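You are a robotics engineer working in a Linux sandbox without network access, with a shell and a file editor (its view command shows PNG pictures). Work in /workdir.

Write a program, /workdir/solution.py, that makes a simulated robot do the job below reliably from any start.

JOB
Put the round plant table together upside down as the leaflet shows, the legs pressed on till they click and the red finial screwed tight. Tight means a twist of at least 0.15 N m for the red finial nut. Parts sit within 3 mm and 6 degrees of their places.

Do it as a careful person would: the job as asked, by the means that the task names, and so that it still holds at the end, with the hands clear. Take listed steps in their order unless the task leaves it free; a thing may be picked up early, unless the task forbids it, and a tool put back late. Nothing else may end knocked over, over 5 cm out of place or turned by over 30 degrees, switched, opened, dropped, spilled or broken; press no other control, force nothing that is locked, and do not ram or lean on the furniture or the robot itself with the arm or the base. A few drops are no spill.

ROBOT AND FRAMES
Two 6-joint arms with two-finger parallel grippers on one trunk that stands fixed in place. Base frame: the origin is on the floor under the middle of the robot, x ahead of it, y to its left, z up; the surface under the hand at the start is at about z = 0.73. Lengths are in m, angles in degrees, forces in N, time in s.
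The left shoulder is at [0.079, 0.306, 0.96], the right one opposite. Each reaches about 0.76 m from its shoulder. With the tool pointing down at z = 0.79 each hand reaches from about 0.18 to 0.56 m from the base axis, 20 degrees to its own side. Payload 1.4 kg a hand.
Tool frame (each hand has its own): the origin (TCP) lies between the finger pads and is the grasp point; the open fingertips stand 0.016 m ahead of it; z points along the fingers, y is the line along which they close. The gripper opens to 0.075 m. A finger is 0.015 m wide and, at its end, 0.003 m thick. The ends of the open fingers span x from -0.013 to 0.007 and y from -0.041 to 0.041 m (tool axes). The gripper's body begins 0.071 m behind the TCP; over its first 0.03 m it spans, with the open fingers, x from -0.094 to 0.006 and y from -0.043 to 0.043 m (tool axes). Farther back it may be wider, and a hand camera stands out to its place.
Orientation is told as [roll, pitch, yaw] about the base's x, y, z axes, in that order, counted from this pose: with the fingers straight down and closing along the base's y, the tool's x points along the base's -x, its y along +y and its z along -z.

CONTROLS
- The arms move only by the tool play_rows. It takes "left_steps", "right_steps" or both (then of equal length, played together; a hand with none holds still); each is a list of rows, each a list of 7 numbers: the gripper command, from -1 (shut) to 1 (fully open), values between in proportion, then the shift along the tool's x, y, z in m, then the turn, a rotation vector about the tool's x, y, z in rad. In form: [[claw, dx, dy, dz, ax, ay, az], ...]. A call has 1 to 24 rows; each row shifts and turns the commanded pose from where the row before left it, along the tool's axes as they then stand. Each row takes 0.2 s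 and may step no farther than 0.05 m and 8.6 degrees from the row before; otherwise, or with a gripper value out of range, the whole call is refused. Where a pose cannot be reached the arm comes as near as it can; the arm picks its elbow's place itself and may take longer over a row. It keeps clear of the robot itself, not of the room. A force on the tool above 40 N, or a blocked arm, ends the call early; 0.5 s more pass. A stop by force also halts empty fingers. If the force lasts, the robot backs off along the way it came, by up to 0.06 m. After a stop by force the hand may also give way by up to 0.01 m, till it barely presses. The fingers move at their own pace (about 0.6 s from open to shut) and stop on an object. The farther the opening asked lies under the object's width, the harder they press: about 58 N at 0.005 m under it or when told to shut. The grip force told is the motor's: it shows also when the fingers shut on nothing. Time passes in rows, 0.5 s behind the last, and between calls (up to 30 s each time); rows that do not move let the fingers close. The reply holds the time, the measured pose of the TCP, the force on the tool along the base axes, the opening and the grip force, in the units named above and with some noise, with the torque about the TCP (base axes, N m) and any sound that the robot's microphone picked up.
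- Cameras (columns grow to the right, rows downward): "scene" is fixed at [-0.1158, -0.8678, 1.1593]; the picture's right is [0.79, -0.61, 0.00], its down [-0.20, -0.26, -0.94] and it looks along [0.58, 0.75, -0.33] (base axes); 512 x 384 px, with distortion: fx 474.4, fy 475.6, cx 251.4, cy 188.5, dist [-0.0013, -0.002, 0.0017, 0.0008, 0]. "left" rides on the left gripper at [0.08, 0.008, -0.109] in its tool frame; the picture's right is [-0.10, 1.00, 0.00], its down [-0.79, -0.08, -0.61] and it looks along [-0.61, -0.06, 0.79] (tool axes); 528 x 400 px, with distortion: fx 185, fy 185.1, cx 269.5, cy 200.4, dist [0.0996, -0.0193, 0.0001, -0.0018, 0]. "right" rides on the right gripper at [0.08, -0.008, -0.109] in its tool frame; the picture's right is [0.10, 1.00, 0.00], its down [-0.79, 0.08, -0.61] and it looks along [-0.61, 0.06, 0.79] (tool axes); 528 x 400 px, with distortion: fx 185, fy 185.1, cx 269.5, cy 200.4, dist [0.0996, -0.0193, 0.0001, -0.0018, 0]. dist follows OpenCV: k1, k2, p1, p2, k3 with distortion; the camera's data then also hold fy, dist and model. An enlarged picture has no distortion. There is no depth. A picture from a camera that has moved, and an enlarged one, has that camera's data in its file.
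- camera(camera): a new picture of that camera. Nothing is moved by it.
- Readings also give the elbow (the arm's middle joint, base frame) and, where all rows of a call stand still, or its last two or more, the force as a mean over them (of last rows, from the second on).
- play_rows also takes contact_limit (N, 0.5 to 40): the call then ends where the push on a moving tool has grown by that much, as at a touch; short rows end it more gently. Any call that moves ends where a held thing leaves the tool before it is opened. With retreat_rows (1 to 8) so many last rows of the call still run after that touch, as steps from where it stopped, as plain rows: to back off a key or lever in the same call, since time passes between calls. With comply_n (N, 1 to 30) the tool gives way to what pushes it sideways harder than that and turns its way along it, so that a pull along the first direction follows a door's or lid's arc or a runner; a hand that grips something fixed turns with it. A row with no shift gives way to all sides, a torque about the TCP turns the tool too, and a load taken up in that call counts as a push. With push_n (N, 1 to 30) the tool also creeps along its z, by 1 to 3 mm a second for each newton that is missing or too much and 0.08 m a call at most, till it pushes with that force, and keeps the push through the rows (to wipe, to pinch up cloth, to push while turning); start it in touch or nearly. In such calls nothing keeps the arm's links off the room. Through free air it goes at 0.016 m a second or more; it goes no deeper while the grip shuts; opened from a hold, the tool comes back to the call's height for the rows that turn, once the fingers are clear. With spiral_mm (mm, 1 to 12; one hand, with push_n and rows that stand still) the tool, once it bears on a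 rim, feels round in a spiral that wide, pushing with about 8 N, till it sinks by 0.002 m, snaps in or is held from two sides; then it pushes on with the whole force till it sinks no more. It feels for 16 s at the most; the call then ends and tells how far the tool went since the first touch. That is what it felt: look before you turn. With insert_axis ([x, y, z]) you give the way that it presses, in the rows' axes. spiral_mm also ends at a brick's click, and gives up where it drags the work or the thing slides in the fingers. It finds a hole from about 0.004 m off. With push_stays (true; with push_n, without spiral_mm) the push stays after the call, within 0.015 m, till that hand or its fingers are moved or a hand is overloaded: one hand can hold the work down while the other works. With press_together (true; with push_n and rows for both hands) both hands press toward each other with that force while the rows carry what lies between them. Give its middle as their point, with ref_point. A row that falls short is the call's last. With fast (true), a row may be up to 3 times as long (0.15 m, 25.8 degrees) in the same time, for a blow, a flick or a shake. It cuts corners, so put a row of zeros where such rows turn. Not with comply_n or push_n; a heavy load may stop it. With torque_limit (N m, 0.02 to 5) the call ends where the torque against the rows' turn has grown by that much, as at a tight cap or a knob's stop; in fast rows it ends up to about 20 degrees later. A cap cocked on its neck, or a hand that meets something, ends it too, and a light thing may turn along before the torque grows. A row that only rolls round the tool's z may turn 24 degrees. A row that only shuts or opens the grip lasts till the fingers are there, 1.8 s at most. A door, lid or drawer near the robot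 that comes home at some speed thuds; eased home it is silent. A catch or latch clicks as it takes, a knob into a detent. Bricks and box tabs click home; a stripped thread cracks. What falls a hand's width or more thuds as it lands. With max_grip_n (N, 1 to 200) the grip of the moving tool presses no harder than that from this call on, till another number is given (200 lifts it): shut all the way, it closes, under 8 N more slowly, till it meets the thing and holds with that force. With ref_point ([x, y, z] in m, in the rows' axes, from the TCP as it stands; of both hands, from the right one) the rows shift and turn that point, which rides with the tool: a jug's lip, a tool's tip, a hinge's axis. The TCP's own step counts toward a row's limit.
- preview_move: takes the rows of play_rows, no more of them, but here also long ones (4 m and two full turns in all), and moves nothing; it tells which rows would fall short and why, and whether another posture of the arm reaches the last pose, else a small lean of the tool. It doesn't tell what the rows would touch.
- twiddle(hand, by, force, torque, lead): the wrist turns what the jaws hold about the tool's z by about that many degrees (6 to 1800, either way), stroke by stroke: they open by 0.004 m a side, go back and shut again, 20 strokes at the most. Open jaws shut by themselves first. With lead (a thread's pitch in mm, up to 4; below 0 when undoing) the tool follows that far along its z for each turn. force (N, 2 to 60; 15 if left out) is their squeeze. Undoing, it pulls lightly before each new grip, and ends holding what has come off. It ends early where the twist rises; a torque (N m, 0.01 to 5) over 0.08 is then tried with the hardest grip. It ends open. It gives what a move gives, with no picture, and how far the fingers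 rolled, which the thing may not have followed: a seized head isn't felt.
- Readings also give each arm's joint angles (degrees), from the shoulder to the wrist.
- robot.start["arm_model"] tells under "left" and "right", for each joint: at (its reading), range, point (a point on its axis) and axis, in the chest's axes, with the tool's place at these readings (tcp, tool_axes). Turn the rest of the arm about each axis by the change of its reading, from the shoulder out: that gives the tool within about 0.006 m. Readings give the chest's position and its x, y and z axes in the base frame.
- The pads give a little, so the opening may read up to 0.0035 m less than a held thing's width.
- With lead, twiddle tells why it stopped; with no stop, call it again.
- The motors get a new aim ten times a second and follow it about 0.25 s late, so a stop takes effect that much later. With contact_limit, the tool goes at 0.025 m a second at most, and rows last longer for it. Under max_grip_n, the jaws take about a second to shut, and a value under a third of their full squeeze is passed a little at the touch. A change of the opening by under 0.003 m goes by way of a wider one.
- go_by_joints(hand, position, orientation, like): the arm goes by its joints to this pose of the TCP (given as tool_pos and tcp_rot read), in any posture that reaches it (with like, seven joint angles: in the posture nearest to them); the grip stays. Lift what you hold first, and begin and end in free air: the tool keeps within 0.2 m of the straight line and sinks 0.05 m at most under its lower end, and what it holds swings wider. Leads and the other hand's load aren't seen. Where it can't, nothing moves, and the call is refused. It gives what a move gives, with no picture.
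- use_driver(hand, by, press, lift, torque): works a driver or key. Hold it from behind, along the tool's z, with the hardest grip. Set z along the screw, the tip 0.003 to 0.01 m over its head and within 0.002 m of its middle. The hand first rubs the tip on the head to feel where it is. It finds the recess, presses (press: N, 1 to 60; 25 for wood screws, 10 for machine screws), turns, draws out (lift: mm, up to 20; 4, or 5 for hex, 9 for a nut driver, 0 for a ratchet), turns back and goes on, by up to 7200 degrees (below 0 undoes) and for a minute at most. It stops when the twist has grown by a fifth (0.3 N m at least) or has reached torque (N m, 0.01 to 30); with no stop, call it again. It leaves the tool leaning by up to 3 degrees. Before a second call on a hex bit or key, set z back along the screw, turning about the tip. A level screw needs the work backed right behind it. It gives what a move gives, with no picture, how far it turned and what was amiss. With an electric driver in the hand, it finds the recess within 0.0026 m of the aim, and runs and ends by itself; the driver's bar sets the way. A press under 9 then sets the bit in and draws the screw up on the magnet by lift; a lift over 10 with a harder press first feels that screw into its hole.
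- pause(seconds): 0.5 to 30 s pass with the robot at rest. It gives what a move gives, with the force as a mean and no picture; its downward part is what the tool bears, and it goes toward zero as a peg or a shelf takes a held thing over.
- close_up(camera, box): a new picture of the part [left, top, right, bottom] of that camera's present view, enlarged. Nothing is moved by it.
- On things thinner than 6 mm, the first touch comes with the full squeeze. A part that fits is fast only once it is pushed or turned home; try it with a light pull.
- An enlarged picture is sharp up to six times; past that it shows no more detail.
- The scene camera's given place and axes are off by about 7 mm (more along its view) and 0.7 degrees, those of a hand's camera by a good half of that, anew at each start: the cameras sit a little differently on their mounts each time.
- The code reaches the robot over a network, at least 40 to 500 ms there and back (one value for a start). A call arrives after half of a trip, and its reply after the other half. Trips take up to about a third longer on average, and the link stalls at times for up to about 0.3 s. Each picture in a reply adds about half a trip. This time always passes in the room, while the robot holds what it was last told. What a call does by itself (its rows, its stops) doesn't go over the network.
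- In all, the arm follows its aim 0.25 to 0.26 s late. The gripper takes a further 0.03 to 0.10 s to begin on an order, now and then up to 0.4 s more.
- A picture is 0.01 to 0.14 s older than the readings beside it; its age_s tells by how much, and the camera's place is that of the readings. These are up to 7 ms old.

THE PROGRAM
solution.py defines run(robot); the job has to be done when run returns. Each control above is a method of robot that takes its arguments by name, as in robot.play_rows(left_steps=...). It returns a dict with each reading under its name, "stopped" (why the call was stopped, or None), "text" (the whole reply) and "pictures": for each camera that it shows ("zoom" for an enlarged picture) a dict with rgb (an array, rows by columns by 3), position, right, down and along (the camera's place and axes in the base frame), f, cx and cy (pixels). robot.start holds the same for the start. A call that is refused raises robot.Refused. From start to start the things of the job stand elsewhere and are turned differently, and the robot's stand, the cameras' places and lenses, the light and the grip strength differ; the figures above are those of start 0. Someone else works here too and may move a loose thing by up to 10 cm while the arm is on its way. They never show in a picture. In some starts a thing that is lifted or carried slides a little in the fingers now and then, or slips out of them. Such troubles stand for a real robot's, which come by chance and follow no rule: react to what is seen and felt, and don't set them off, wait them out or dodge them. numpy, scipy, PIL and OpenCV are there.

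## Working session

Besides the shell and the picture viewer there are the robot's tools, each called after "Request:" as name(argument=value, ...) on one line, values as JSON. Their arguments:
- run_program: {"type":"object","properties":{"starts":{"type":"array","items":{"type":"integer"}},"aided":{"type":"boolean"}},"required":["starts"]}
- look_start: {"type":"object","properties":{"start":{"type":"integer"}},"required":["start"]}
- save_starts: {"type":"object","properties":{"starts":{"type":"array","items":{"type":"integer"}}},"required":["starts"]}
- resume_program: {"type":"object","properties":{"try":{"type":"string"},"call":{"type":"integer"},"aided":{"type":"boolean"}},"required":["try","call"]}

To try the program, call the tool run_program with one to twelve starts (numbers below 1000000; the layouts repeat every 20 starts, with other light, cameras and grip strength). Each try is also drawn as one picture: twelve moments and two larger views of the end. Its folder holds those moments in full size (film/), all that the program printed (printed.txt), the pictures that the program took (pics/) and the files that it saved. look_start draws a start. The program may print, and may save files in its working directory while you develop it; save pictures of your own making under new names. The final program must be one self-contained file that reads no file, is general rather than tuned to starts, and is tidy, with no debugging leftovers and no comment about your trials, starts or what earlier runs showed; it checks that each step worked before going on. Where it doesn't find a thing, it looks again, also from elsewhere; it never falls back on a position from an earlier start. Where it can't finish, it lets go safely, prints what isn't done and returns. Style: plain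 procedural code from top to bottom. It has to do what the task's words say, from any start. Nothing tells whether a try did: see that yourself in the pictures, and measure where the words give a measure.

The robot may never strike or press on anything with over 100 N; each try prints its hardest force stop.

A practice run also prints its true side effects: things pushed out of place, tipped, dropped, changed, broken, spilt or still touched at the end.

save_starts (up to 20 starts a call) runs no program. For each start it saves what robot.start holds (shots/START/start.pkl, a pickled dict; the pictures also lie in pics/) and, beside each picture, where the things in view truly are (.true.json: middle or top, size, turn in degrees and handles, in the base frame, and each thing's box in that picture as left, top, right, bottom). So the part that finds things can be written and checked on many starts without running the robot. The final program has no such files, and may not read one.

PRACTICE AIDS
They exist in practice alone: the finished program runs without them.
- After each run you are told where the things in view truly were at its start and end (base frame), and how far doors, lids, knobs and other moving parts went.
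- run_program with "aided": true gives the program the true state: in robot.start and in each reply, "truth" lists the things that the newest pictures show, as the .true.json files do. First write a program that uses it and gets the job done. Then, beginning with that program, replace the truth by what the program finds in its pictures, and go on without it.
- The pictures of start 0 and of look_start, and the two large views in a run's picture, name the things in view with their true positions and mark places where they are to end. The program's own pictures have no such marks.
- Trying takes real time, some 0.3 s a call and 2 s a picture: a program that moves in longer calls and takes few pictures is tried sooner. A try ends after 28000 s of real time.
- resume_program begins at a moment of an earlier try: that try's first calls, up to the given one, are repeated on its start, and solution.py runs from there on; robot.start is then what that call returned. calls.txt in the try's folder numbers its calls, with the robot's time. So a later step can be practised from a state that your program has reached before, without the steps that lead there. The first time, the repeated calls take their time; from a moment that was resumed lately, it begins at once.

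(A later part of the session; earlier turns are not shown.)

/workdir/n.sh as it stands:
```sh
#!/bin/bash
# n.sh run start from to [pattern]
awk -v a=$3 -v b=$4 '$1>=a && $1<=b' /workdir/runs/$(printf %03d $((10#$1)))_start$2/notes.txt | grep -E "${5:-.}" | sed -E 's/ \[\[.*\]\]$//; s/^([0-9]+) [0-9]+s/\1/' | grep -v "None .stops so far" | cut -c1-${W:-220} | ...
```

```bash
cd /workdir && cat src/d_arm.py src/y_dev.py m11.py
```

```text
# ----------------------------------------------------------------------------------------------- the arms' model

JOINT_AXES = (2, 1, 1, 1, 2, 0)
LINKS = np.array([(0, 0, 0), (0.02, 0, 0), (0, 0, 0.264), (0.245, 0, 0.06), (0.074, 0, 0), (0, 0, 0)])
TOOL = pose((0.1661, 0, -0.0438), turn(90 * DEG * Y))
LOWEST = np.array([-110, -60, -62, -85, -80, -114]) * DEG
HIGHEST = np.array([110, 114, 78, 85, 80, 114]) * DEG
LEVERS = np.array([0.45, 0.45, 0.4, 0.25, 0.18, 0.1])
FRICTION = np.array([0.2, 0.8, 0.55, 0.5, 0.6, 0.35]) * DEG
JERKS = np.array([0.04, 0.12, 0.15, 0.12, 0.1, 0.08]) * DEG
STIFFNESS = np.array([80.0, 80.0, 80.0, 10.0, 10.0, 10.0])
FULL_OPENING = 0.075
IDLE_OPENING = 0.02

# An arm's errors, six numbers each: joint offsets, sag per N m, backlash, the base's pose, the tool's pose, and a
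# rest that holds only near the present posture.
ERROR_GUESS = np.array([[0] * 6, [0, 0.08, 0.18, 0.45, 0.4, 0], [-0.15, -0.05, -0.04, -0.04, -0.08, -0.05],
                        [0] * 6, [0] * 6, [0] * 6]) * DEG
ERROR_SPREAD = np.array([[1.6 * DEG] * 6, np.array([0.01, 0.07, 0.13, 0.25, 0.3, 0.3]) * DEG, [0.05 * DEG] * 6,
                         [8 * MM] * 3 + [DEG] * 3, [3 * MM] * 3 + [0.5 * DEG] * 3, [0.7 * MM] * 3 + [0.15 * DEG] * 3])


def joint_frames(arm, angles):
    """The frames behind each joint, and the tool's, for any number of postures."""
    frames = [np.broadcast_to(pose(arm['base']), angles.shape[:-1] + (4, 4))]
    for joint, axis in enumerate(JOINT_AXES):
        step = np.tile(pose(LINKS[joint]), angles.shape[:-1] + (1, 1))
        a, b = (axis + 1) % 3, (axis + 2) % 3
        step[..., a, a] = step[..., b, b] = np.cos(angles[..., joint])
        step[..., b, a] = np.sin(angles[..., joint])
        step[..., a, b] = -step[..., b, a]
        frames.append(frames[-1] @ step)
    return frames[1:] + [frames[-1] @ TOOL]


def jacobian(frames, point):
    """How a point on the tool shifts and turns with each joint."""
    axes = np.stack([frame[..., :3, axis] for frame, axis in zip(frames, JOINT_AXES)], -2)
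    origins = np.stack([frame[..., :3, 3] for frame in frames[:6]], -2)
    return np.concatenate([np.cross(axes, point[..., None, :] - origins), axes], -1).swapaxes(-1, -2)


def joint_errors(arm, angles):
    frames = joint_frames(arm, angles)
    weights = [(1, LINKS[2] / 2, 13.0), (2, LINKS[3] / 2, 9.0), (3, LINKS[4] * 0.7, 4.5), (4, 0.06 * X, 10.0)]
    torque = sum(-weight * jacobian(frames, (frames[link] @ [*at, 1])[..., :3])[..., 2, :] * (np.arange(6) <= link)
                 for link, at, weight in weights)
    return arm['errors'][0] + arm['errors'][1] * torque + arm['errors'][2] * arm['lash']


def mountings(arm):
    """The true poses of an arm's base and tool, each counted from where the readings have it."""
    pivot = pose(arm['base'] + [0.3, 0, -0.15])
    return nudged(pivot, arm['errors'][3]) @ inverse(pivot), nudged(np.eye(4), arm['errors'][4] + arm['errors'][5])


def hand_pose(arm, angles=None):
    """Where the hand truly is at these joint readings."""
    angles = arm['angles'] if angles is None else angles
    base, tool = mountings(arm)
    return base @ joint_frames(arm, angles + joint_errors(arm, angles))[-1] @ tool


def posture_for(arm, T):
    """The joint readings that truly bring the hand to T (one pose or many); NaN where it is too far."""
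    base, tool = mountings(arm)
    wrist = inverse(base) @ T @ inverse(TOOL @ tool)
    x, y, z = np.moveaxis(wrist[..., :3, 3] - arm['base'], -1, 0)
    heading = np.arctan2(y, x)
    cos, sin = np.cos(heading)[..., None], np.sin(heading)[..., None]
    ahead, aside = cos * wrist[..., 0, :3] + sin * wrist[..., 1, :3], cos * wrist[..., 1, :3] - sin * wrist[..., 0, :3]
    pitch = np.arctan2(-wrist[..., 2, 0], ahead[..., 0])
    out, up = np.hypot(x, y) - LINKS[1, 0] - LINKS[4, 0] * np.cos(pitch), z + LINKS[4, 0] * np.sin(pitch)
    upper, fore, span = LINKS[2, 2], length(LINKS[3]), np.hypot(out, up)
    cosine = (upper ** 2 + span ** 2 - fore ** 2) / (2 * upper * span)
    shoulder = np.pi / 2 - np.arctan2(up, out) - np.arccos(np.where(np.abs(cosine) < 1, cosine, np.nan))
    slope = np.arctan2(LINKS[3, 2], LINKS[3, 0]) - np.arctan2(up - upper * np.cos(shoulder),
                                                              out - upper * np.sin(shoulder))
    angles = np.stack([heading, shoulder, slope - shoulder, pitch - slope, np.arcsin(np.clip(aside[..., 0], -1, 1)),
                       np.arctan2(-aside[..., 2], aside[..., 1])], -1)
    return angles - joint_errors(arm, angles - arm['errors'][0])


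def room_in_joints(angles):
    """How far postures are from the nearest joint limit; below zero beyond it."""
    return np.nan_to_num(np.minimum(angles - LOWEST, HIGHEST - angles), nan=-1.0).min(-1)


def error_rates(arm):
    """How the hand's true pose changes with each of the arm's errors."""
    here, steps = hand_pose(arm), np.eye(36).reshape(36, 6, 6) * 0.002
    return np.column_stack([twist_between(here, hand_pose(dict(arm, errors=arm['errors'] + step))) / 0.002
                            for step in steps])


def learn_errors(arm, rates, T, won):
    """Takes it into the arm's calibration that a picture, with the information won, put the hand at T."""
    before = rates @ arm['doubt'] @ rates.T
    gain = arm['doubt'] @ rates.T @ np.linalg.inv(before)
    for _ in range(2):
        arm['errors'] = arm['errors'] + (gain @ twist_between(hand_pose(arm), T)).reshape(6, 6)
    doubt = arm['doubt'] - gain @ (before - np.linalg.inv(np.linalg.inv(before) + won)) @ gain.T
    arm['doubt'] = (doubt + doubt.T) / 2


def fade_rest(arm, kept):
    """Forgets a share of that part of the calibration which holds only for one posture."""
    arm['errors'][5] *= kept
    arm['doubt'][30:] *= kept
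    arm['doubt'][:, 30:] *= kept
    arm['doubt'][30:, 30:] += (1 - kept ** 2) * np.diag(ERROR_SPREAD[5] ** 2)


def read_arm(arm, reply):
    """Takes over an arm's readings; its joint angles are refined by the tool's pose, which is told more finely."""
    name = arm['name']
    roll, pitch, yaw = np.array(reply[name + '_tcp_rot']) * DEG
    arm['read'] = pose(reply[name + '_tool_pos'], turn(yaw * Z) @ turn(pitch * Y) @ turn(roll * X) @ turn(np.pi * Y))
    angles = (np.delete(reply[name + '_joint angles'], 2) - [0, 0, 90, 0, 90, 0]) * arm['signs'] * DEG
    frames = joint_frames(arm, angles)
    scale = np.repeat([12.0, 1.0], 3)
    rates = jacobian(frames, frames[-1][:3, 3]) * scale[:, None]
    angles += np.linalg.solve(rates.T @ rates + np.eye(6), rates.T @ (scale * twist_between(frames[-1], arm['read'])))
    moved = angles - arm.get('angles', angles)
    arm['lash'] = np.clip(arm['lash'] + moved / (0.15 * DEG), -1, 1)
    fade_rest(arm, np.exp(-length(moved) / 0.4))
    arm.update(angles=angles, moved=moved, opening=reply[name + '_opening'], squeeze=reply[name + '_grip_force'],
               force=np.array(reply[name + '_wrist_force']), torque=np.array(reply[name + '_ft_torque']))


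def make_arm(start, name):
    side = 1 if name == 'left' else -1
    base = np.array([*start['arm_model'][name]['point'][0][:2], 0]) + start['chest position']
    arm = dict(name=name, side=side, base=base, signs=np.array([-side, 1, 1, 1, side, -side]), lash=np.zeros(6),
               errors=ERROR_GUESS.copy(), doubt=np.diag(ERROR_SPREAD.ravel() ** 2), claw=1.0, held=None,
               leads=np.array([-FRICTION, FRICTION]))
    read_arm(arm, start)
    arm.update(aim=arm['angles'], mount=inverse(arm['read']) @ make_view(start['pictures'][name])['T'])
    learn_errors(arm, error_rates(arm), arm['read'], spread(5 * MM, 5 * DEG))
    return arm


# ------------------------------------------------------------------------------------------- keeping clear of things

def other_arm(world, arm):
    return world['arms'][HANDS[arm['name'] == 'left']]


LIMBS = [lathe('hand', [(36, -30), (36, 295)]), hull('hand', [(x, y, z + x / 4) for x in (-35, 280) for y in (-36, 36)
                                                              for z in (-36, 50)]),
         box('hand', (0, 105), (-36, 36), (-32, 95))]


def arm_bodies(arm, angles=None):
    """An arm as an obstacle, with its hand, its camera and what it holds."""
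    angles = arm['angles'] if angles is None else angles
    T, frames = hand_pose(arm, angles), joint_frames(arm, angles)
    bodies = hand_bodies(T, arm['opening']) + [dict(solids=CAMERA_BOOM, T=T @ pose(arm['side'] * 8 * MM * Y))]
    bodies += [dict(solids=[limb], T=frame) for limb, frame in zip(LIMBS, frames[1:4])]
    return bodies + ([dict(arm['held'], T=T @ arm['grip'])] if arm['held'] else [])


def resting_parts(world):
    return [part for part in world['parts'] if not any(arm['held'] is part for arm in world['arms'].values())]


def without(bodies, *left_out):
    return [body for body in bodies if not any(body is other for other in left_out)]


def scenery(world):
    return [world['board'], world['top']] + world['fixtures'] + resting_parts(world)


def obstacles(world, arm):
    return scenery(world) + world['unknown'] + [dict(body, berth=0.02) for body in arm_bodies(other_arm(world, arm))]


def distances(bodies, points, floor=BENCH_Z):
    """The distance of each point from the bench and from the bodies less their berth, up to 0.07 m."""
    flat = points.reshape(-1, 3)
    least = np.minimum(flat[:, 2] - floor, 0.07)
    for body in bodies:
        middles = np.array([solid['middle'] for solid in body['solids']])
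        reach = max(length(solid['middle'] - middles.mean(0)) + solid['reach'] for solid in body['solids'])
        near = np.flatnonzero(length(flat - apply(body['T'], middles.mean(0))) < reach + 0.07)
        local = apply(inverse(body['T']), flat[near])
        for solid in body['solids'] if len(near) else []:
            close = np.abs(local[:, 2] - solid['middle'][2]) < solid['reach'] + 0.03
            found = solid_distance(solid, local[close]) - body.get('berth', 0)
            least[near[close]] = np.minimum(least[near[close]], found)
    return least.reshape(points.shape[:-1])


def hand_points(arm, opening):
    fingers = [FINGER_POINTS[side] + side * opening / 2 * Y for side in (-1, 1)]
    return np.vstack(fingers + [PALM_POINTS, BOOM_POINTS + arm['side'] * 8 * MM * Y])


def carried_points(arm, opening=None):
    """The hand with what it holds, in the tool's frame; empty fingers both as they are and at an opening to come."""
    if arm['held']:
        return np.vstack([hand_points(arm, arm['opening']), apply(arm['grip'], POINTS[arm['held']['kind']])])
    return np.unique(np.vstack([hand_points(arm, arm['opening']), hand_points(arm, opening or arm['opening'])]), axis=0)


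def spread_out(poses, points):
    return points @ poses[:, :3, :3].swapaxes(1, 2) + poses[:, None, :3, 3]


def clearance(arm, postures, points, bodies):
    """For each posture, how far the tool's points, the wrist and the forearm stay from the bodies."""
    frames = joint_frames(arm, postures)
    bones = np.concatenate([spread_out(frames[2], np.linspace(0.3, 1, 5)[:, None] * LINKS[3]),
                            spread_out(frames[3], np.array([(0.074, 0, 0.06), (0.04, 0, 0.04)]))], 1)
    found = distances(bodies, np.concatenate([bones, spread_out(hand_pose(arm, postures), points)], 1))
    # The robot keeps off its own stand by its readings, so these have to be clear of it as well.
    as_read = distances([dict(solids=STAND, T=np.eye(4), berth=7 * MM)], spread_out(frames[-1], points), floor=0)
    return np.minimum(found[:, :bones.shape[1]].min(1) - 0.038, np.minimum(found.min(1), as_read.min(1)))


def between(start, goal, step):
    count = max(2, int(length((goal - start) * LEVERS) / step) + 2)
    return start + np.linspace(0, 1, count)[:, None] * (goal - start)


def find_path(world, arm, goal, opening):
    """Postures that lead to the goal well clear of everything: the shortest way through ever wider samples."""
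    start, points, bodies = arm['angles'], carried_points(arm, opening), obstacles(world, arm)
    ends = np.array([start, goal])
    at_ends = clearance(arm, ends, points, bodies)

    def free(postures, margin):
        away = length((postures[:, None] - ends) * LEVERS)
        needed = np.minimum(margin, (at_ends - 1.5 * MM + 0.1 * away).min(1))
        return clearance(arm, postures, points, bodies) >= needed

    random = np.random.default_rng(0)
    for count, scatter, margin in ((0, 0, 0.018), (40, 0.04, 0.018), (60, 0.09, 0.016), (100, 0.16, 0.010)):
        samples = start + random.uniform(-0.2, 1.2, (count, 1)).clip(0, 1) * (goal - start)
        samples += (random.normal(size=(count, 6)) * [0.6, 1, 1, 0.5, 0.3, 0.3] - [0, 0.8, 0.5, 0, 0, 0]) * scatter / LEVERS
        nodes = np.vstack([ends, samples.clip(LOWEST, HIGHEST)])
        nodes = nodes[free(nodes, margin)]
        costs, cleared = length((nodes[:, None] - nodes) * LEVERS) + 0.02, set()
        for _ in range(count + 1):
            total, previous = dijkstra(costs, indices=1, return_predecessors=True)
            if np.isinf(total[0]):
                break
            way = [0]
            while way[-1] != 1:
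                way.append(previous[way[-1]])
            for a, b in zip(way, way[1:]):
                if (a, b) not in cleared and not free(between(nodes[a], nodes[b], 0.015), margin).all():
                    costs[a, b] = costs[b, a] = np.inf
                    break
                cleared.add((a, b))
            else:
                return list(nodes[way[1:]])
    raise Setback('no clear way for the %s arm' % arm['name'])


# ------------------------------------------------------------------------------------------------ moving the arms

def take_reply(world, reply):
    for arm in world['arms'].values():
        read_arm(arm, reply)
        if arm['held'] and 'snap' in reply['text']:
            arm['held']['clicked'] = True
    return reply


def reset_aims(world):
    """Makes the arms' commanded poses known, at the start and after any stop, by ordering them to where they stand."""
    robot = world['robot']
    for arm in world['arms'].values():
        R = arm['read'][:3, :3] @ turn(np.pi * Y)
        angles = np.array([np.arctan2(R[2, 1], R[2, 2]), -np.arcsin(R[2, 0]), np.arctan2(R[1, 0], R[0, 0])]) / DEG
        like = np.insert(arm['angles'] * arm['signs'] / DEG + [0, 0, 90, 0, 90, 0], 2, 0)
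        arm['aim'] = arm['angles']
        with suppress(robot.Refused):
            take_reply(world, robot.go_by_joints(hand=arm['name'], position=arm['read'][:3, 3].tolist(),
                                                 orientation=angles.tolist(), like=like.tolist()))


def play(world, arm, aims, opening=None, pace=0.04, **options):
    """Leads the motors' aim through these postures, at up to pace metres a row."""
    if opening is not None:
        arm['claw'] = float(np.clip(2 * opening / FULL_OPENING - 1, -1, 1))
    steps = []
    for start, goal in zip([arm['aim'], *aims], aims):
        fine = joint_frames(arm, start + np.linspace(0, 1, 9)[:, None] * (goal - start))[-1]
        twists = np.array([twist_between(a, b) for a, b in zip(fine, fine[1:])])
        count = 1 + int(8 * max(length(twists[:, :3]).max(), length(twists[:, 3:]).max() * 0.31) / pace)
        steps += [start + (goal - start) * (k + 1) / count for k in range(count)]
    for first in range(0, len(steps), 24):
        batch = steps[first:first + 24]
        poses = joint_frames(arm, np.array([arm['aim'], *batch]))[-1]
        rows = [[arm['claw'], *twist_between(np.eye(4), step).tolist()] for step in inverse(poses[:-1]) @ poses[1:]]
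        reply = take_reply(world, world['robot'].play_rows(**{arm['name'] + '_steps': rows}, **options))
        arm['aim'] = batch[-1]
        stopped = reply['stopped'] or 'out of reach' * ('out of reach' in reply['text'])
        if stopped:
            reset_aims(world)
        if arm['held'] and arm['opening'] < 4 * MM:
            lost, arm['held'] = arm['held'], None
            forget(world, lost)
            raise Setback('the %s slipped out of the fingers' % lost['kind'])
        if stopped:
            raise Stop('the %s arm was %s' % (arm['name'], stopped))


def led_aims(arm, postures):
    """Aims for going through these postures: they lead each joint by what its friction holds back."""
    aims, lead = [], 0.7 * (arm['aim'] - arm['angles']).clip(*arm['leads']) + 0.3 * arm['leads'].mean(0)
    for start, goal in zip([arm['angles'], *postures], postures):
        lead = np.where(np.abs(goal - start) > 0.02 * DEG, np.where(goal > start, arm['leads'][1], arm['leads'][0]), lead)
        aims.append(goal + lead)
    return np.array(aims)


def follow(world, arm, postures, opening=None, pace=0.04):
    """Moves through these postures in free air, and learns by how much the aim has to lead each joint either way."""
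    play(world, arm, led_aims(arm, postures), opening, pace)
    lead = (arm['aim'] - arm['angles']).clip(-2 * FRICTION, 2 * FRICTION)
    for row, way in enumerate((-1, 1)):
        tried = way * lead > np.minimum(way * arm['leads'][row] - 0.01 * DEG, np.where(way * arm['moved'] > 0.1 * DEG, 0, 1))
        arm['leads'][row] += 0.5 * tried * (lead - arm['leads'][row])


def travel(world, arm, goal, opening=None):
    follow(world, arm, find_path(world, arm, goal, opening) + [goal], opening)


def reach(arm, T):
    posture = posture_for(arm, T)
    if room_in_joints(posture) < -0.5 * DEG:
        raise Setback('out of the %s arm\'s reach' % arm['name'])
    return posture


def glide(world, arm, T, opening=None, pace=0.015):
    """Moves the hand along a straight line."""
    start = hand_pose(arm)
    twist = twist_between(start, T)
    shares = [*np.linspace(0, 1, 2 + int(length(twist[:3]) / 0.02))[1:], 1]
    follow(world, arm, [reach(arm, nudged(start, share * twist)) for share in shares], opening, pace)


def home_in(world, arm, T, points, tolerance_mm, steps, way=-Z):
    """Inches the hand towards T till these points of the tool are within the tolerance (across a way down, in height).

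    A joint never moves without a little jerk, so each step moves only the joints that are worth it.
    """
    across, height = np.array(tolerance_mm) * MM
    scale = np.diag([1 / across, 1 / across, 1 / height]) @ (np.eye(3) + np.outer(way + Z, Z))

    def miss(angles):
        hand = hand_pose(arm, angles)
        off = (apply(T, points) - apply(hand, points)) @ scale.T / np.sqrt(len(points))
        return np.concatenate([off.ravel(), twist_between(hand, T)[3:] * 0.02 / across])

    for step in range(steps + 1):
        now = miss(arm['angles'])
        note('  home', step, apply(hand_pose(arm), points[0]) - apply(T, points[0]), length(now), (arm['angles'] - posture_for(arm, T))[None] / DEG)  # DEV
        if length(now) < 1 or step == steps:
            return length(now)
        rates = np.column_stack([now - miss(arm['angles'] + 0.001 * joint) for joint in np.eye(6)]) / 0.001
        moves = [np.linalg.pinv(rates * used) @ now * used for used in itertools.product((0, 1), repeat=6) if any(used)]
        move = min(moves, key=lambda move: np.sum((now - rates @ move) ** 2) + np.sum((rates * JERKS * (move != 0)) ** 2))
        follow(world, arm, [arm['angles'] + move])


def bear(world, arm, postures, forces, point, pace=0.02, **options):
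    """Moves through the postures while a point of the tool bears on what it touches with these forces.

    The joints are springs, so a force is had by leading the aim beyond the posture.
    """
    frames = joint_frames(arm, np.array(postures))
    rates = jacobian(frames, spread_out(frames[-1], point[None])[:, 0])[:, :3]
    torques = np.einsum('ni,nij->nj', np.broadcast_to(forces, (len(postures), 3)), rates)
    play(world, arm, led_aims(arm, postures) + torques / STIFFNESS, pace=pace, **options)


def set_fingers(world, arm, opening):
    play(world, arm, [arm['aim']], opening)


def ease(world, arm, opening=None):
    """Takes the load off the joints, and then opens the fingers if that is asked."""
    play(world, arm, [arm['angles'] + arm['leads'].mean(0)], pace=0.02)
    if opening:
        set_fingers(world, arm, opening)


# DEVBLOCK
import pickle, time, traceback
NOTES = []
CLOCK = [0.0, 0]
ECHO = [False]
def fmt(a):
    if isinstance(a, np.ndarray):
        if a.shape == (6,): return '[%.1f %.1f %.1f|%.2f %.2f %.2f]' % (*(a[:3] / MM), *(a[3:] / DEG))
        if a.shape == (3,): return '(%.1f %.1f %.1f)' % tuple(a / MM)
        if a.shape == (4, 4): return '<%.1f %.1f %.1f yaw %.1f tilt %.1f>' % (*(a[:3, 3] / MM), np.arctan2(a[1, 0], a[0, 0]) / DEG, np.arccos(np.clip(a[2, 2], -1, 1)) / DEG)
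        return np.array2string(a, precision=3, suppress_small=True)
    if isinstance(a, (float, np.floating)): return '%.3g' % a
    if isinstance(a, (list, tuple)): return '[' + ' '.join(fmt(b) for b in a) + ']'
    return str(a)
def note(*a):
    line = '%d %.0fs ' % (CLOCK[1], CLOCK[0]) + ' '.join(fmt(b) for b in a)
    NOTES.append(line)
    if ECHO[0]: print(line)
class Recorder:
    def __init__(self, robot):
        self.robot, self.start, self.Refused, self.log = robot, robot.start, robot.Refused, []
    def __getattr__(self, name):
        def call(**k):
            t = time.time()
            try:
                r = getattr(self.robot, name)(**k)
            except self.Refused as e:
                self.log.append((name, k, str(e), 0)); note('REFUSED', name, e); raise
            self.log.append((name, k, dict(r, pictures={c: {k: v for k, v in p.items() if k != 'rgb'} for c, p in r['pictures'].items()}), time.time() - t))
            CLOCK[0] = r.get('clock', CLOCK[0]); CLOCK[1] = len(self.log)
            extra = [l for l in r['text'].split('\n') if not l.startswith(('clock', 'left_', 'right_', 'chest', 'stops so', 'taken', 'left joints', 'right joints')) and 'times; it has' not in l]
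            if extra or r['stopped']: note('TEXT', name, r['stopped'], extra)
            return r
        return call
def dev_run(job, robot):
    rec = Recorder(robot); t = time.time(); c = time.process_time()
    try:
        job(rec)
    except Exception:
        print(traceback.format_exc()[-900:])
    print('calls', len(rec.log), 'pics', sum(n in ('camera', 'close_up') for n, *_ in rec.log), 'real %.0f cpu %.0f' % (time.time() - t, time.process_time() - c), 'MB', __import__('resource').getrusage(0).ru_maxrss // 1024)
    open('notes.txt', 'w').write('\n'.join(NOTES) + '\n')
    pickle.dump(KEPT, open('kept.pkl', 'wb'))
    slim = lambda r: r if isinstance(r, str) else dict(r, pictures={c: {k: v for k, v in p.items() if k != 'rgb'} for c, p in r['pictures'].items()})
    pickle.dump((rec.start, [(n, k, slim(r), t) for n, k, r, t in rec.log]), open('log.pkl', 'wb'))
KEPT = []
def keep(world, tag, view, **more):
    v = dict(view, rgb=cv2.imencode('.png', view['rgb'].astype(np.uint8))[1]); v.pop('maps', None)
    KEPT.append(dict(tag=tag, call=CLOCK[1], view=v, scenery=[dict(b) for b in scenery(world)], gains=dict(world['gains']), **more))
def checkpoint(world):
    pickle.dump(dict(world, robot=None, lenses={k: dict(v, rgb=None) for k, v in world['lenses'].items()}, views=[]), open('world_%d.pkl' % CLOCK[1], 'wb'))
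def restore(robot, path):
    world = pickle.load(open(path, 'rb')); world['robot'] = robot
    return world


def job(robot):
    import glob
    f, call = open('/workdir/resume.txt').read().split()
    world = restore(robot, '/workdir/runs/%s/world_%s.pkl' % (f, call))
    if 'left_tcp_rot' in robot.start: take_reply(world, robot.start)
    for part in world['parts']:
        if part['kind'] == 'leg' and 'place' in part: part['clicked'] = True
    assemble(world)
    print('not done', still_to_do(world))

def run(robot):
    dev_run(job, robot)
```

```bash
cd /workdir && cat src/g_plan.py; W=170 H=60 ./n.sh 024 77 0 400 '=====|plan|examine|closed|grip|SETBACK|forget|TEXT'
```

```text
# ------------------------------------------------------------------------------------------------ planning the grips

PINCH = np.array([-2, 0, 9]) * MM
PAD = np.array([(x, 0, z) for z in np.arange(14.75, 6, -1.5) for x in np.arange(5.75, 0.85 * z - 19.4, -1.5)]) * MM
STAND_OFF = 0.06
LIFT = 0.04
GRIP_RANGE = 0.69

# Where the pads may take a part: the point (mm), the axis along which they close, the width there (mm) and a cost.
STRETCHER_PINCHES = [((x, 0, z), Y, 24, (x - 28) / 60 + (z - 10) / 15) for x in (28, 48, 68) for z in (10, 12.5)]
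PINCHES = dict(rail=[((x, 0, z), Y, 13, x / 70 + (z - 18) / 15) for x in (0, 20, 36) for z in (18, 24)]
               + [((x, y, 15), Z, 30, x / 120) for x in (0, 20, 36) for y in (-6, 6)],
               leg=[((0, 0, 128), Y, 24, 0), ((0, 0, 70), Y, 26, 0.5)],
               lower=STRETCHER_PINCHES, upper=STRETCHER_PINCHES,
               nut=[((0, 0, z), Y, 25, (z - 8.5) ** 2 / 70) for z in (2.5, 5, 7.5, 10.5, 13, 15)],
               foot=[((0, 0, z), Y, 28, (z - 9.8) ** 2 / 70) for z in (2.1, 4.1, 6.3, 8.3, 11.3, 13.3, 15.5, 17.5)])

# A part swings into line as the pads close on it, so the hand may take it askew, and with the very fingertips if there
# is no room or reach for more: the lean and the turn in degrees, and how far the hand stays back in mm.
SKEWS = np.array(list(itertools.product((0, -8, 8, -16, 16), (0, -18, 18, -30, 30, -42, 42), (0, 2, 4, 7, 10))))
SKEW_COSTS = np.array([1 / 12, 1 / 25, 1 / 10])


def grips_on(kind):
    """All grips on a kind of part: the tool's poses in the part's frame, the widths and the costs."""
    grips = []
    body = [dict(solids=PALM + CAMERA_BOOM, T=np.eye(4))]
    for (point, axis, width, cost), angle in itertools.product(PINCHES[kind], np.arange(0, 360, 7.5) * DEG):
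        for closing in (axis,) if kind in ROUND else (axis, -axis):
            along = turn(angle * axis) @ X
            T = pose(np.array(point) * MM, np.column_stack([np.cross(closing, along), closing, along])) @ pose(-PINCH)
            if distances(body, apply(inverse(T), POINTS[kind]), floor=-1).min() > 6 * MM:
                grips.append((T, width * MM, cost))
    return [np.array(column) for column in zip(*grips)]


def symmetries(kind):
    return np.array([pose(rotation=turn(angle * Z)) for angle in np.arange(0, 360, 15 if kind in ROUND else 180) * DEG])


def skewed(tools, skew):
    """Tool poses, leaned sideways and turned about their pinch points, and drawn back."""
    pinches, lean = spread_out(tools, PINCH[None])[:, 0], skew[0] * DEG
    axes = unit(np.cross(tools[:, :3, 1], Z))
    cross = np.cross(np.eye(3), axes[:, None])
    moved = tools.copy()
    moved[:, :3, :3] = turn(skew[1] * DEG * Z) @ (np.eye(3) + np.sin(lean) * cross + (1 - np.cos(lean)) * cross @ cross) @ tools[:, :3, :3]
    moved[:, :3, 3] = pinches - moved[:, :3, :3] @ (PINCH + skew[2] * MM * Z)
    return moved


def strain(arm, tools):
    """What speaks against these tool poses: a strong tilt, and joints near their limits (inf beyond them)."""
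    costs = np.full(len(tools), np.inf)
    likely = (tools[:, 2, 2] < -0.2) & (np.abs(tools[:, 2, 1]) < 0.55) & (length(tools[:, :2, 3] - arm['base'][:2]) < 0.77)
    room = room_in_joints(posture_for(arm, tools[likely]))
    costs[likely] = np.where(room > 2 * DEG, 0.8 * (1 + tools[likely, 2, 2]) + np.maximum(1 - room / (16 * DEG), 0) ** 2, np.inf)
    return costs


def purchase(part, tools, widths):
    """For each tool pose, the area in square mm with which the worse of the pads meets the part."""
    areas = []
    for side in (-1, 1):
        pads = spread_out(tools, PAD) + side * (widths[:, None, None] / 2 - 1.5 * MM) * tools[:, None, :3, 1]
        areas.append(1.5 ** 2 * np.sum(distances([part], pads, floor=0) < 0, 1))
    return np.minimum(*areas)


def crowding(arm, tools, opening, gripped, bodies, strict=True):
    """What speaks against these tool poses for being near to things, also on the ways in and up (inf for a touch).

    A grip that is already taken is not judged strictly: the fingers may graze, and their way out may be short.
    """
    costs, points = np.zeros(len(tools)), hand_points(arm, opening)
    for back, up in ((0, 0), (0, 0.006), (0, LIFT), (STAND_OFF, 0), (0, LIFT / 2), (0.015, 0), (0.035, 0)):
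        left, back = np.flatnonzero(np.isfinite(costs)), back * (1 if strict else 0.4)
        postures = posture_for(arm, pose(up * Z) @ tools[left] @ pose(-back * Z))
        costs[left[room_in_joints(postures) < (1 if strict else -0.3) * DEG]] = np.inf
        postures, left = postures[np.isfinite(costs[left])], np.flatnonzero(np.isfinite(costs))
        if not len(left):
            return costs
        gaps = clearance(arm, postures, points, bodies + gripped * (back + up == 0))
        wanted = 0.007 + 0.1 * (back + up)
        costs[left] += np.where(gaps > (1 if strict else -0.7) * MM, 0.5 * (back + up > 0) * np.maximum(1 - gaps / wanted, 0) ** 2, np.inf)
    waiting = distances(gripped, spread_out(tools[left] @ pose(-STAND_OFF * Z), points), floor=0).min(1)
    wider = distances(bodies, spread_out(tools[left], hand_points(arm, opening + 4 * MM)), floor=0).min(1)
    costs[left] += np.clip(1 - wider / MM, 0, 2) + np.maximum(2 - waiting / 0.011, 0)
    return costs


def free_spots(world, part, count):
    """Poses on the bare felt in which a part may be set down between two grips."""
    kind, random = part['kind'], world['random']
    ups = dict(rail=(Z, X, X, Y), leg=(Z,), lower=(Z,), upper=(Z,)).get(kind, (Z, X, X, X, -Z))
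    poses = np.array([pose((*random.uniform((-0.13, -0.38), (0.13, 0.38)), BOARD_HEIGHT))
                      @ resting_pose(kind, ups[k % len(ups)], random.uniform(0, 2 * np.pi)) for k in range(12 * count)])
    poses = world['board']['T'] @ poses[np.all(np.abs(spread_out(poses, POINTS[kind])[..., :2]) < (0.135, 0.385), (1, 2))]
    bodies = without(scenery(world), part, world['board']) + [dict(world['board'], solids=SOLIDS['board'][2:])]
    return list(poses[distances(bodies, spread_out(poses, POINTS[kind]), floor=0).min(1) > 0.015][:count])


def cheapest_route(costs, first, hops):
    """The cheapest chain of (station, grip) pairs that ends at station 0, and its cost.

    costs[station, grip] is the cost of taking or leaving the part there; first[grip] that of getting it into the hand.
    """
    onward, layers = np.where(np.arange(len(costs)) == 0, 0, np.inf), []
    for _ in range(hops):
        leaving = costs + onward[:, None]
        taking = costs + leaving.min(0)
        layers.append((leaving.argmin(0), taking.argmin(1)))
        onward = np.concatenate([[0], taking.min(1)[1:]])
    totals = first + leaving.min(0)
    grip = totals.argmin()
    route = [(layers.pop()[0][grip], grip)]
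    while route[-1][0] and layers:
        stations, grips = layers.pop()
        grip = grips[route[-1][0]]
        route += [(route[-1][0], grip), (stations[grip], grip)]
    return route, totals.min()


def skews_for(kind, greatest_cost):
    usable = (np.abs(SKEWS) @ SKEW_COSTS <= greatest_cost * (kind != 'leg')) & ((SKEWS[:, 1] == 0) | (kind not in ROUND))
    return list(SKEWS[usable])


def rough_costs(world, arm, part, tools, widths, bodies):
    """A quick rating of many tool poses at a part; bodies are given only where it is first taken."""
    tips = np.array([(6.5, 0, 15.5), (-6.2, 0, 15.5), (-92, 0, -52), (104, 0, -119)]) * MM
    above = spread_out(tools, tips)[..., 2].min(1) > ground_under(world, points_of(part))[:, 2].min() + 1.5 * MM
    costs = np.full(len(tools), np.inf)
    costs[above] = strain(arm, tools[above])
    for failed in world['tried']:
        costs += 0.8 * (length(spread_out(tools, tips) - apply(failed, tips)).max(1) < 0.05)
    if bodies:
        left = np.flatnonzero(np.isfinite(costs))
        aside, ends = (widths[left, None, None] / 2 + 6 * MM) * tools[left, None, :3, 1], spread_out(tools[left], tips[:2])
        corners = np.concatenate([ends - aside, ends + aside, spread_out(tools[left], PALM[0]['corners'])], 1)
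        costs[left[distances(bodies, corners).min(1) < MM]] = np.inf
        left = np.isfinite(costs)
        costs[left] += np.interp(purchase(part, tools[left], widths[left]), (4, 15, 50), (2.5, 1, 0), np.inf)
    return costs


def plan_moves(world, part, goal, spots, skews):
    """How to get a part from where it is to the goal, if need be by setting it down on some of the spots.

    Returns the cost and the steps; each tells the arm, its tool's pose, the opening and the part's pose.
    """
    kind, arms = part['kind'], list(world['arms'].values())
    grips, widths, prices = grips_on(kind)
    holder = next((arm for arm in arms if arm['held'] is part), None)
    if holder:
        grips[0], widths[0], prices[0] = inverse(holder['grip']), holder['opening'] + 2 * MM, 0
    variants, bodies = symmetries(kind) @ grips[:, None], without(scenery(world), part)
    stations = [(T, SKEWS[0]) for T in [goal] + spots] + [(part['T'], skew) for skew in skews if not holder]
    count = 1 + len(spots)

    def rate(station, arm, chosen):
        T, skew = stations[station]
        tools = skewed((T @ variants[chosen]).reshape(-1, 4, 4), skew)
        costs = rough_costs(world, arm, dict(part, T=T), tools, widths[chosen].repeat(variants.shape[1]), bodies * int(station >= count))
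        costs = 1 + costs * (1 if station else 2) + np.abs(skew) @ SKEW_COSTS
        return tools, costs.reshape(-1, variants.shape[1]) + prices[chosen, None]

    costs = np.array([np.concatenate([rate(station, arm, slice(None))[1].min(1) for arm in arms])
                      for station in range(len(stations))], np.float32)
    if holder and part['ill held']:
        costs[0, ::len(grips)] = np.inf
    unchecked, steps = np.ones(costs.shape, np.float32), {}
    for attempt in range(1500):
        guessed = costs + unchecked * (0.05 + 0.005 * attempt)
        if holder:
            first = np.where(np.arange(costs.shape[1]) == len(grips) * (holder is arms[1]), 0, np.inf)
        else:
            first = guessed[count:].min(0)
        route, total = cheapest_route(guessed[:count], first, 4 if spots else 1)
        if not holder:
            route.insert(0, (count + guessed[count:, route[0][1]].argmin(), route[0][1]))
        doubtful = [pair for pair in (route[0], route[-1], *route) if unchecked[pair]]
        if np.isinf(total):
            break
        if not doubtful:
            note('plan', kind, total, attempt, [(steps[p]['arm']['name'], int(np.arccos(-steps[p]['tool'][2, 2]) / DEG), *map(int, stations[p[0]][1][:3 * (p[0] > count)]), float(costs[p])) for p in route])  # DEV
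            return total, [steps[pair] for pair in route]
        station, column = doubtful[0]
        arm, grip = arms[column // len(grips)], column % len(grips)
        (T, skew), (tools, (found,)) = stations[station], rate(station, arm, [grip])
        usable, plain = np.isfinite(found), found.copy()
        for spare, price in ((12, 0), (7, 0.6)):
            opening = widths[grip] + (spare + np.abs(skew) @ (0.3, 0.7, 0)) * MM
            found[usable] = plain[usable] + price + crowding(arm, tools[usable], opening, [dict(part, T=T)], bodies,
                                                             strict=not holder or grip > 0)
            if np.isfinite(found.min()):
                break
        costs[station, column], unchecked[station, column] = found.min(), 0
        steps[station, column] = dict(arm=arm, tool=tools[found.argmin()], opening=opening, width=widths[grip], T=T,
                                      grip=shifted(inverse(variants[grip, found.argmin()]), skew[2] * MM * Z),
                                      skew=length(skew[:2]) * DEG)
    return np.inf, []


def next_step(world, part, goal):
    """The next thing to do with a part on its way to the goal, if any: where to take it or, once held, to leave it."""
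    best = (np.inf, [])
    for count, skew_cost, bearable in ((0, 1.7, 3), (120, 2.5, 7), (300, 5, 0)):
        spots = part.get('via', []) + free_spots(world, part, count) if count else []
        best = min(best, plan_moves(world, part, goal, spots, skews_for(part['kind'], skew_cost)), key=lambda plan: plan[0])
        if best[0] < len(best[1]) + bearable:
            break
    part['via'] = [step['T'] for step in best[1][1:-1]]
    return best[1][0] if best[1] else None


def places_for(kind):
    """The poses, in the frame of the table's top, in which the parts of a kind are put on; the nut is only started."""
    if kind == 'rail':
        return [pose(rotation=turn(k * 90 * DEG * Z)) @ pose((0.06, 0, 0.016), turn(90 * DEG * Z)) for k in range(4)]
    if kind in ('leg', 'foot'):
        return [pose(np.array([*at, 16 if kind == 'leg' else 163]) * MM) for at in CORNERS]
    return [pose(0.169 * Z)] if kind == 'nut' else [pose(0.151 * Z, turn(yaw * DEG * Z)) for yaw in (45, 135)]


def way_to_arm(world, part):
    """The level way from a part to the base of the nearer arm."""
    return min(((arm['base'] - middle_of(part)) * [1, 1, 0] for arm in world['arms'].values()), key=length)


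def next_place(world, part):
    """The free place for a part that lies farthest from the arm nearest to it, so that nothing gets walled in."""
    taken, mouths = [other['place'] for other in world['parts'] if 'place' in other], MOUTHS[part['kind']]
    free = [T for T in places_for(part['kind']) if all(length(apply(T, mouths[0]) - apply(place, mouths)).min() > 0.005 for place in taken)]
    base = middle_of(part) + way_to_arm(world, part)
    return max(free, key=lambda T: length((world['top']['T'] @ T)[:3, 3] - base))
0 ===== lower <328.8 181.6 746.0 yaw 77.8 tilt 0.5>
0 plan lower 3.27 2
4 examine lower <328.8 181.6 746.0 yaw 77.8 tilt 0.5> -> lower <328.1 181.1 747.1 yaw 77.7 tilt 0.5> True 0.907 184 0.927 0 1 2 [2.17 1.5 1.6 1.53]
8 closed 23 50.5 [-0.4 0.8 -0.9|-0.47 0.40 1.26]
10 grip [-0.3 -0.1 1.6|-0.21 1.18 0.45] 0.893 [1.67] 144 23
10 grip purchase 115 False
10 plan lower 2.12 1
13 grip [0.4 0.0 -0.4|0.32 -1.93 -0.40] 0.81 [1.32 1.29 0.741 1.02 0.548 1.01] 109 23
14 examine nut <644.2 761.5 731.2 yaw 0.1 tilt 1.1> -> nut <638.8 762.2 736.1 yaw 2.3 tilt 36.0> False 0 0 0 0 0.0303 0 [0 0 0 0]
14 forget nut <644.2 761.5 731.2 yaw 0.1 tilt 1.1> True
20 examine nut <649.1 744.3 730.0 yaw 0.0 tilt 0.1> -> nut <625.7 745.2 739.1 yaw -0.6 tilt 0.2> True 0.926 49.1 0.966 0 1 0 [-0.103 -0.103 -0.0464 1.28 1.28 1.28 1.28 1.
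20 ===== lower <328.1 181.1 747.1 yaw 77.7 tilt 0.5>
20 plan lower 4.35 3
23 grip [-0.7 -0.1 3.3|0.05 0.45 0.06] 0.889 [1.65] 145 23
30 plan lower 3.17 2
33 examine lower <424.5 627.2 740.1 yaw -33.5 tilt 0.6> -> lower <424.2 627.3 739.2 yaw -33.5 tilt 0.6> True 0.905 177 0.919 0 1 2 [2.17 1.5 1.58 1.52]
39 closed 23 50.3 [0.7 -0.2 0.2|0.08 1.03 0.54]
41 grip [-0.6 -0.1 0.8|0.19 1.68 0.43] 0.905 [1.57] 134 23
41 grip purchase 112 False
41 plan lower 2.11 1
43 grip [0.0 -0.0 -0.1|0.04 -0.58 -0.10] 0.829 [1.27 1.25 0.776 1.17 0.51 1.19] 95.3 23
44 examine nut <625.7 745.2 739.1 yaw -0.6 tilt 0.2> -> nut <625.6 745.2 739.0 yaw -0.6 tilt 0.0> False 0 0 0 0 0.0303 0 [0.04 0.04 0.04 0.04]
44 forget nut <625.7 745.2 739.1 yaw -0.6 tilt 0.2> True
50 examine nut <629.5 743.8 739.0 yaw -0.0 tilt 0.2> -> nut <625.5 746.0 738.7 yaw -0.1 tilt 0.2> True 0.926 55.5 0.967 0 1 0 [1.28 0.736]
50 ===== lower <424.2 627.3 739.2 yaw -33.5 tilt 0.6>
50 plan lower 3.15 3
53 grip [-0.0 0.0 0.4|0.34 0.65 0.15] 0.872 [1.59] 129 23
59 plan lower 2 2
63 examine lower <404.2 680.9 739.5 yaw 113.0 tilt 0.8> -> lower <404.3 681.0 739.3 yaw 112.9 tilt 0.2> True 0.903 210 0.863 0 1 2 [2.15 1.47 1.56 1.48]
67 closed 23 50.7 [-0.9 0.6 -1.1|0.08 0.15 0.04]
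69 grip [-0.9 -0.1 -0.1|0.37 -0.39 0.22] 0.903 [1.62] 182 23
69 grip purchase 148 False
69 plan lower 1 1
73 grip [-0.0 0.0 -0.1|0.09 0.28 -0.03] 0.915 [1.61] 211 23
80 grip [0.0 -0.0 0.0|-0.03 -0.55 -0.08] 0.907 [1.53] 194 23
84 ===== upper <256.0 168.8 747.2 yaw 77.9 tilt 0.4>
84 plan upper 3.18 2
87 examine upper <256.0 168.8 747.2 yaw 77.9 tilt 0.4> -> upper <255.9 169.1 746.8 yaw 77.9 tilt 0.5> True 0.92 178 0.948 0 1 3 [2.03 1.91]
90 closed 23.2 50.6 [1.0 2.4 0.2|0.08 -0.03 0.35]
92 grip [-0.1 -0.1 1.7|0.36 0.88 0.71] 0.92 [1.2] 110 23.2
92 grip purchase 106 False
92 plan upper 2.09 1
95 grip [-0.7 -0.2 2.2|0.31 0.85 -0.02] 0.849 [0.943 0.947 0.869 0.927 0.86 0.921] 82.4 23.2
96 examine nut <625.5 746.0 738.7 yaw -0.1 tilt 0.2> -> nut <623.9 743.9 738.9 yaw -0.1 tilt 0.1> False 0.926 13 0.466 0 0.0303 0 [1.11 1.11 1.11 0.968]
96 forget nut <625.5 746.0 738.7 yaw -0.1 tilt 0.2> True
102 examine nut <629.6 743.8 739.0 yaw -0.0 tilt 0.2> -> nut <625.2 745.0 739.5 yaw -0.1 tilt 0.2> True 0.925 64.8 0.966 0 1 0 [1.28 0.67]
102 ===== upper <255.9 169.1 746.8 yaw 77.9 tilt 0.5>
102 plan upper 2.11 1
104 grip [0.8 0.2 -3.7|-0.16 2.93 -0.15] 0.769 [0.836 0.8 0.211 0.814 0.215 0.797] 73.8 23
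105 examine nut <625.2 745.0 739.5 yaw -0.1 tilt 0.2> -> nut <623.9 745.0 739.0 yaw -0.1 tilt 0.0> False 0.926 6.48 0 0 0.0303 0 [0.966 0.966 0.966 0.965]
105 forget nut <625.2 745.0 739.5 yaw -0.1 tilt 0.2> True
111 examine nut <629.4 743.9 739.0 yaw -0.0 tilt 0.3> -> nut <625.3 745.0 739.3 yaw -0.1 tilt 0.2> True 0.925 66.6 0.965 0 1 0 [1.28 0.762]
111 ===== upper <255.9 169.1 746.8 yaw 77.9 tilt 0.5>
111 plan upper 3.08 4
114 grip [-0.2 -0.0 3.3|0.18 0.58 -0.14] 0.92 [1.18] 116 23
121 plan upper 2.01 2
124 examine upper <434.5 651.1 738.1 yaw -39.4 tilt 0.4> -> upper <435.7 652.1 740.8 yaw -39.7 tilt 0.6> True 0.922 160 0.977 0 0.921 2 [1.8 1.8 1.8 0.361 0.57 0.592 0.36
131 closed 23 51 [0.1 -0.1 -0.3|1.08 0.71 -0.37]
133 grip [-0.8 -0.0 1.0|-0.68 0.76 -0.62] 0.922 [1.43] 159 23
133 grip purchase 119 False
```

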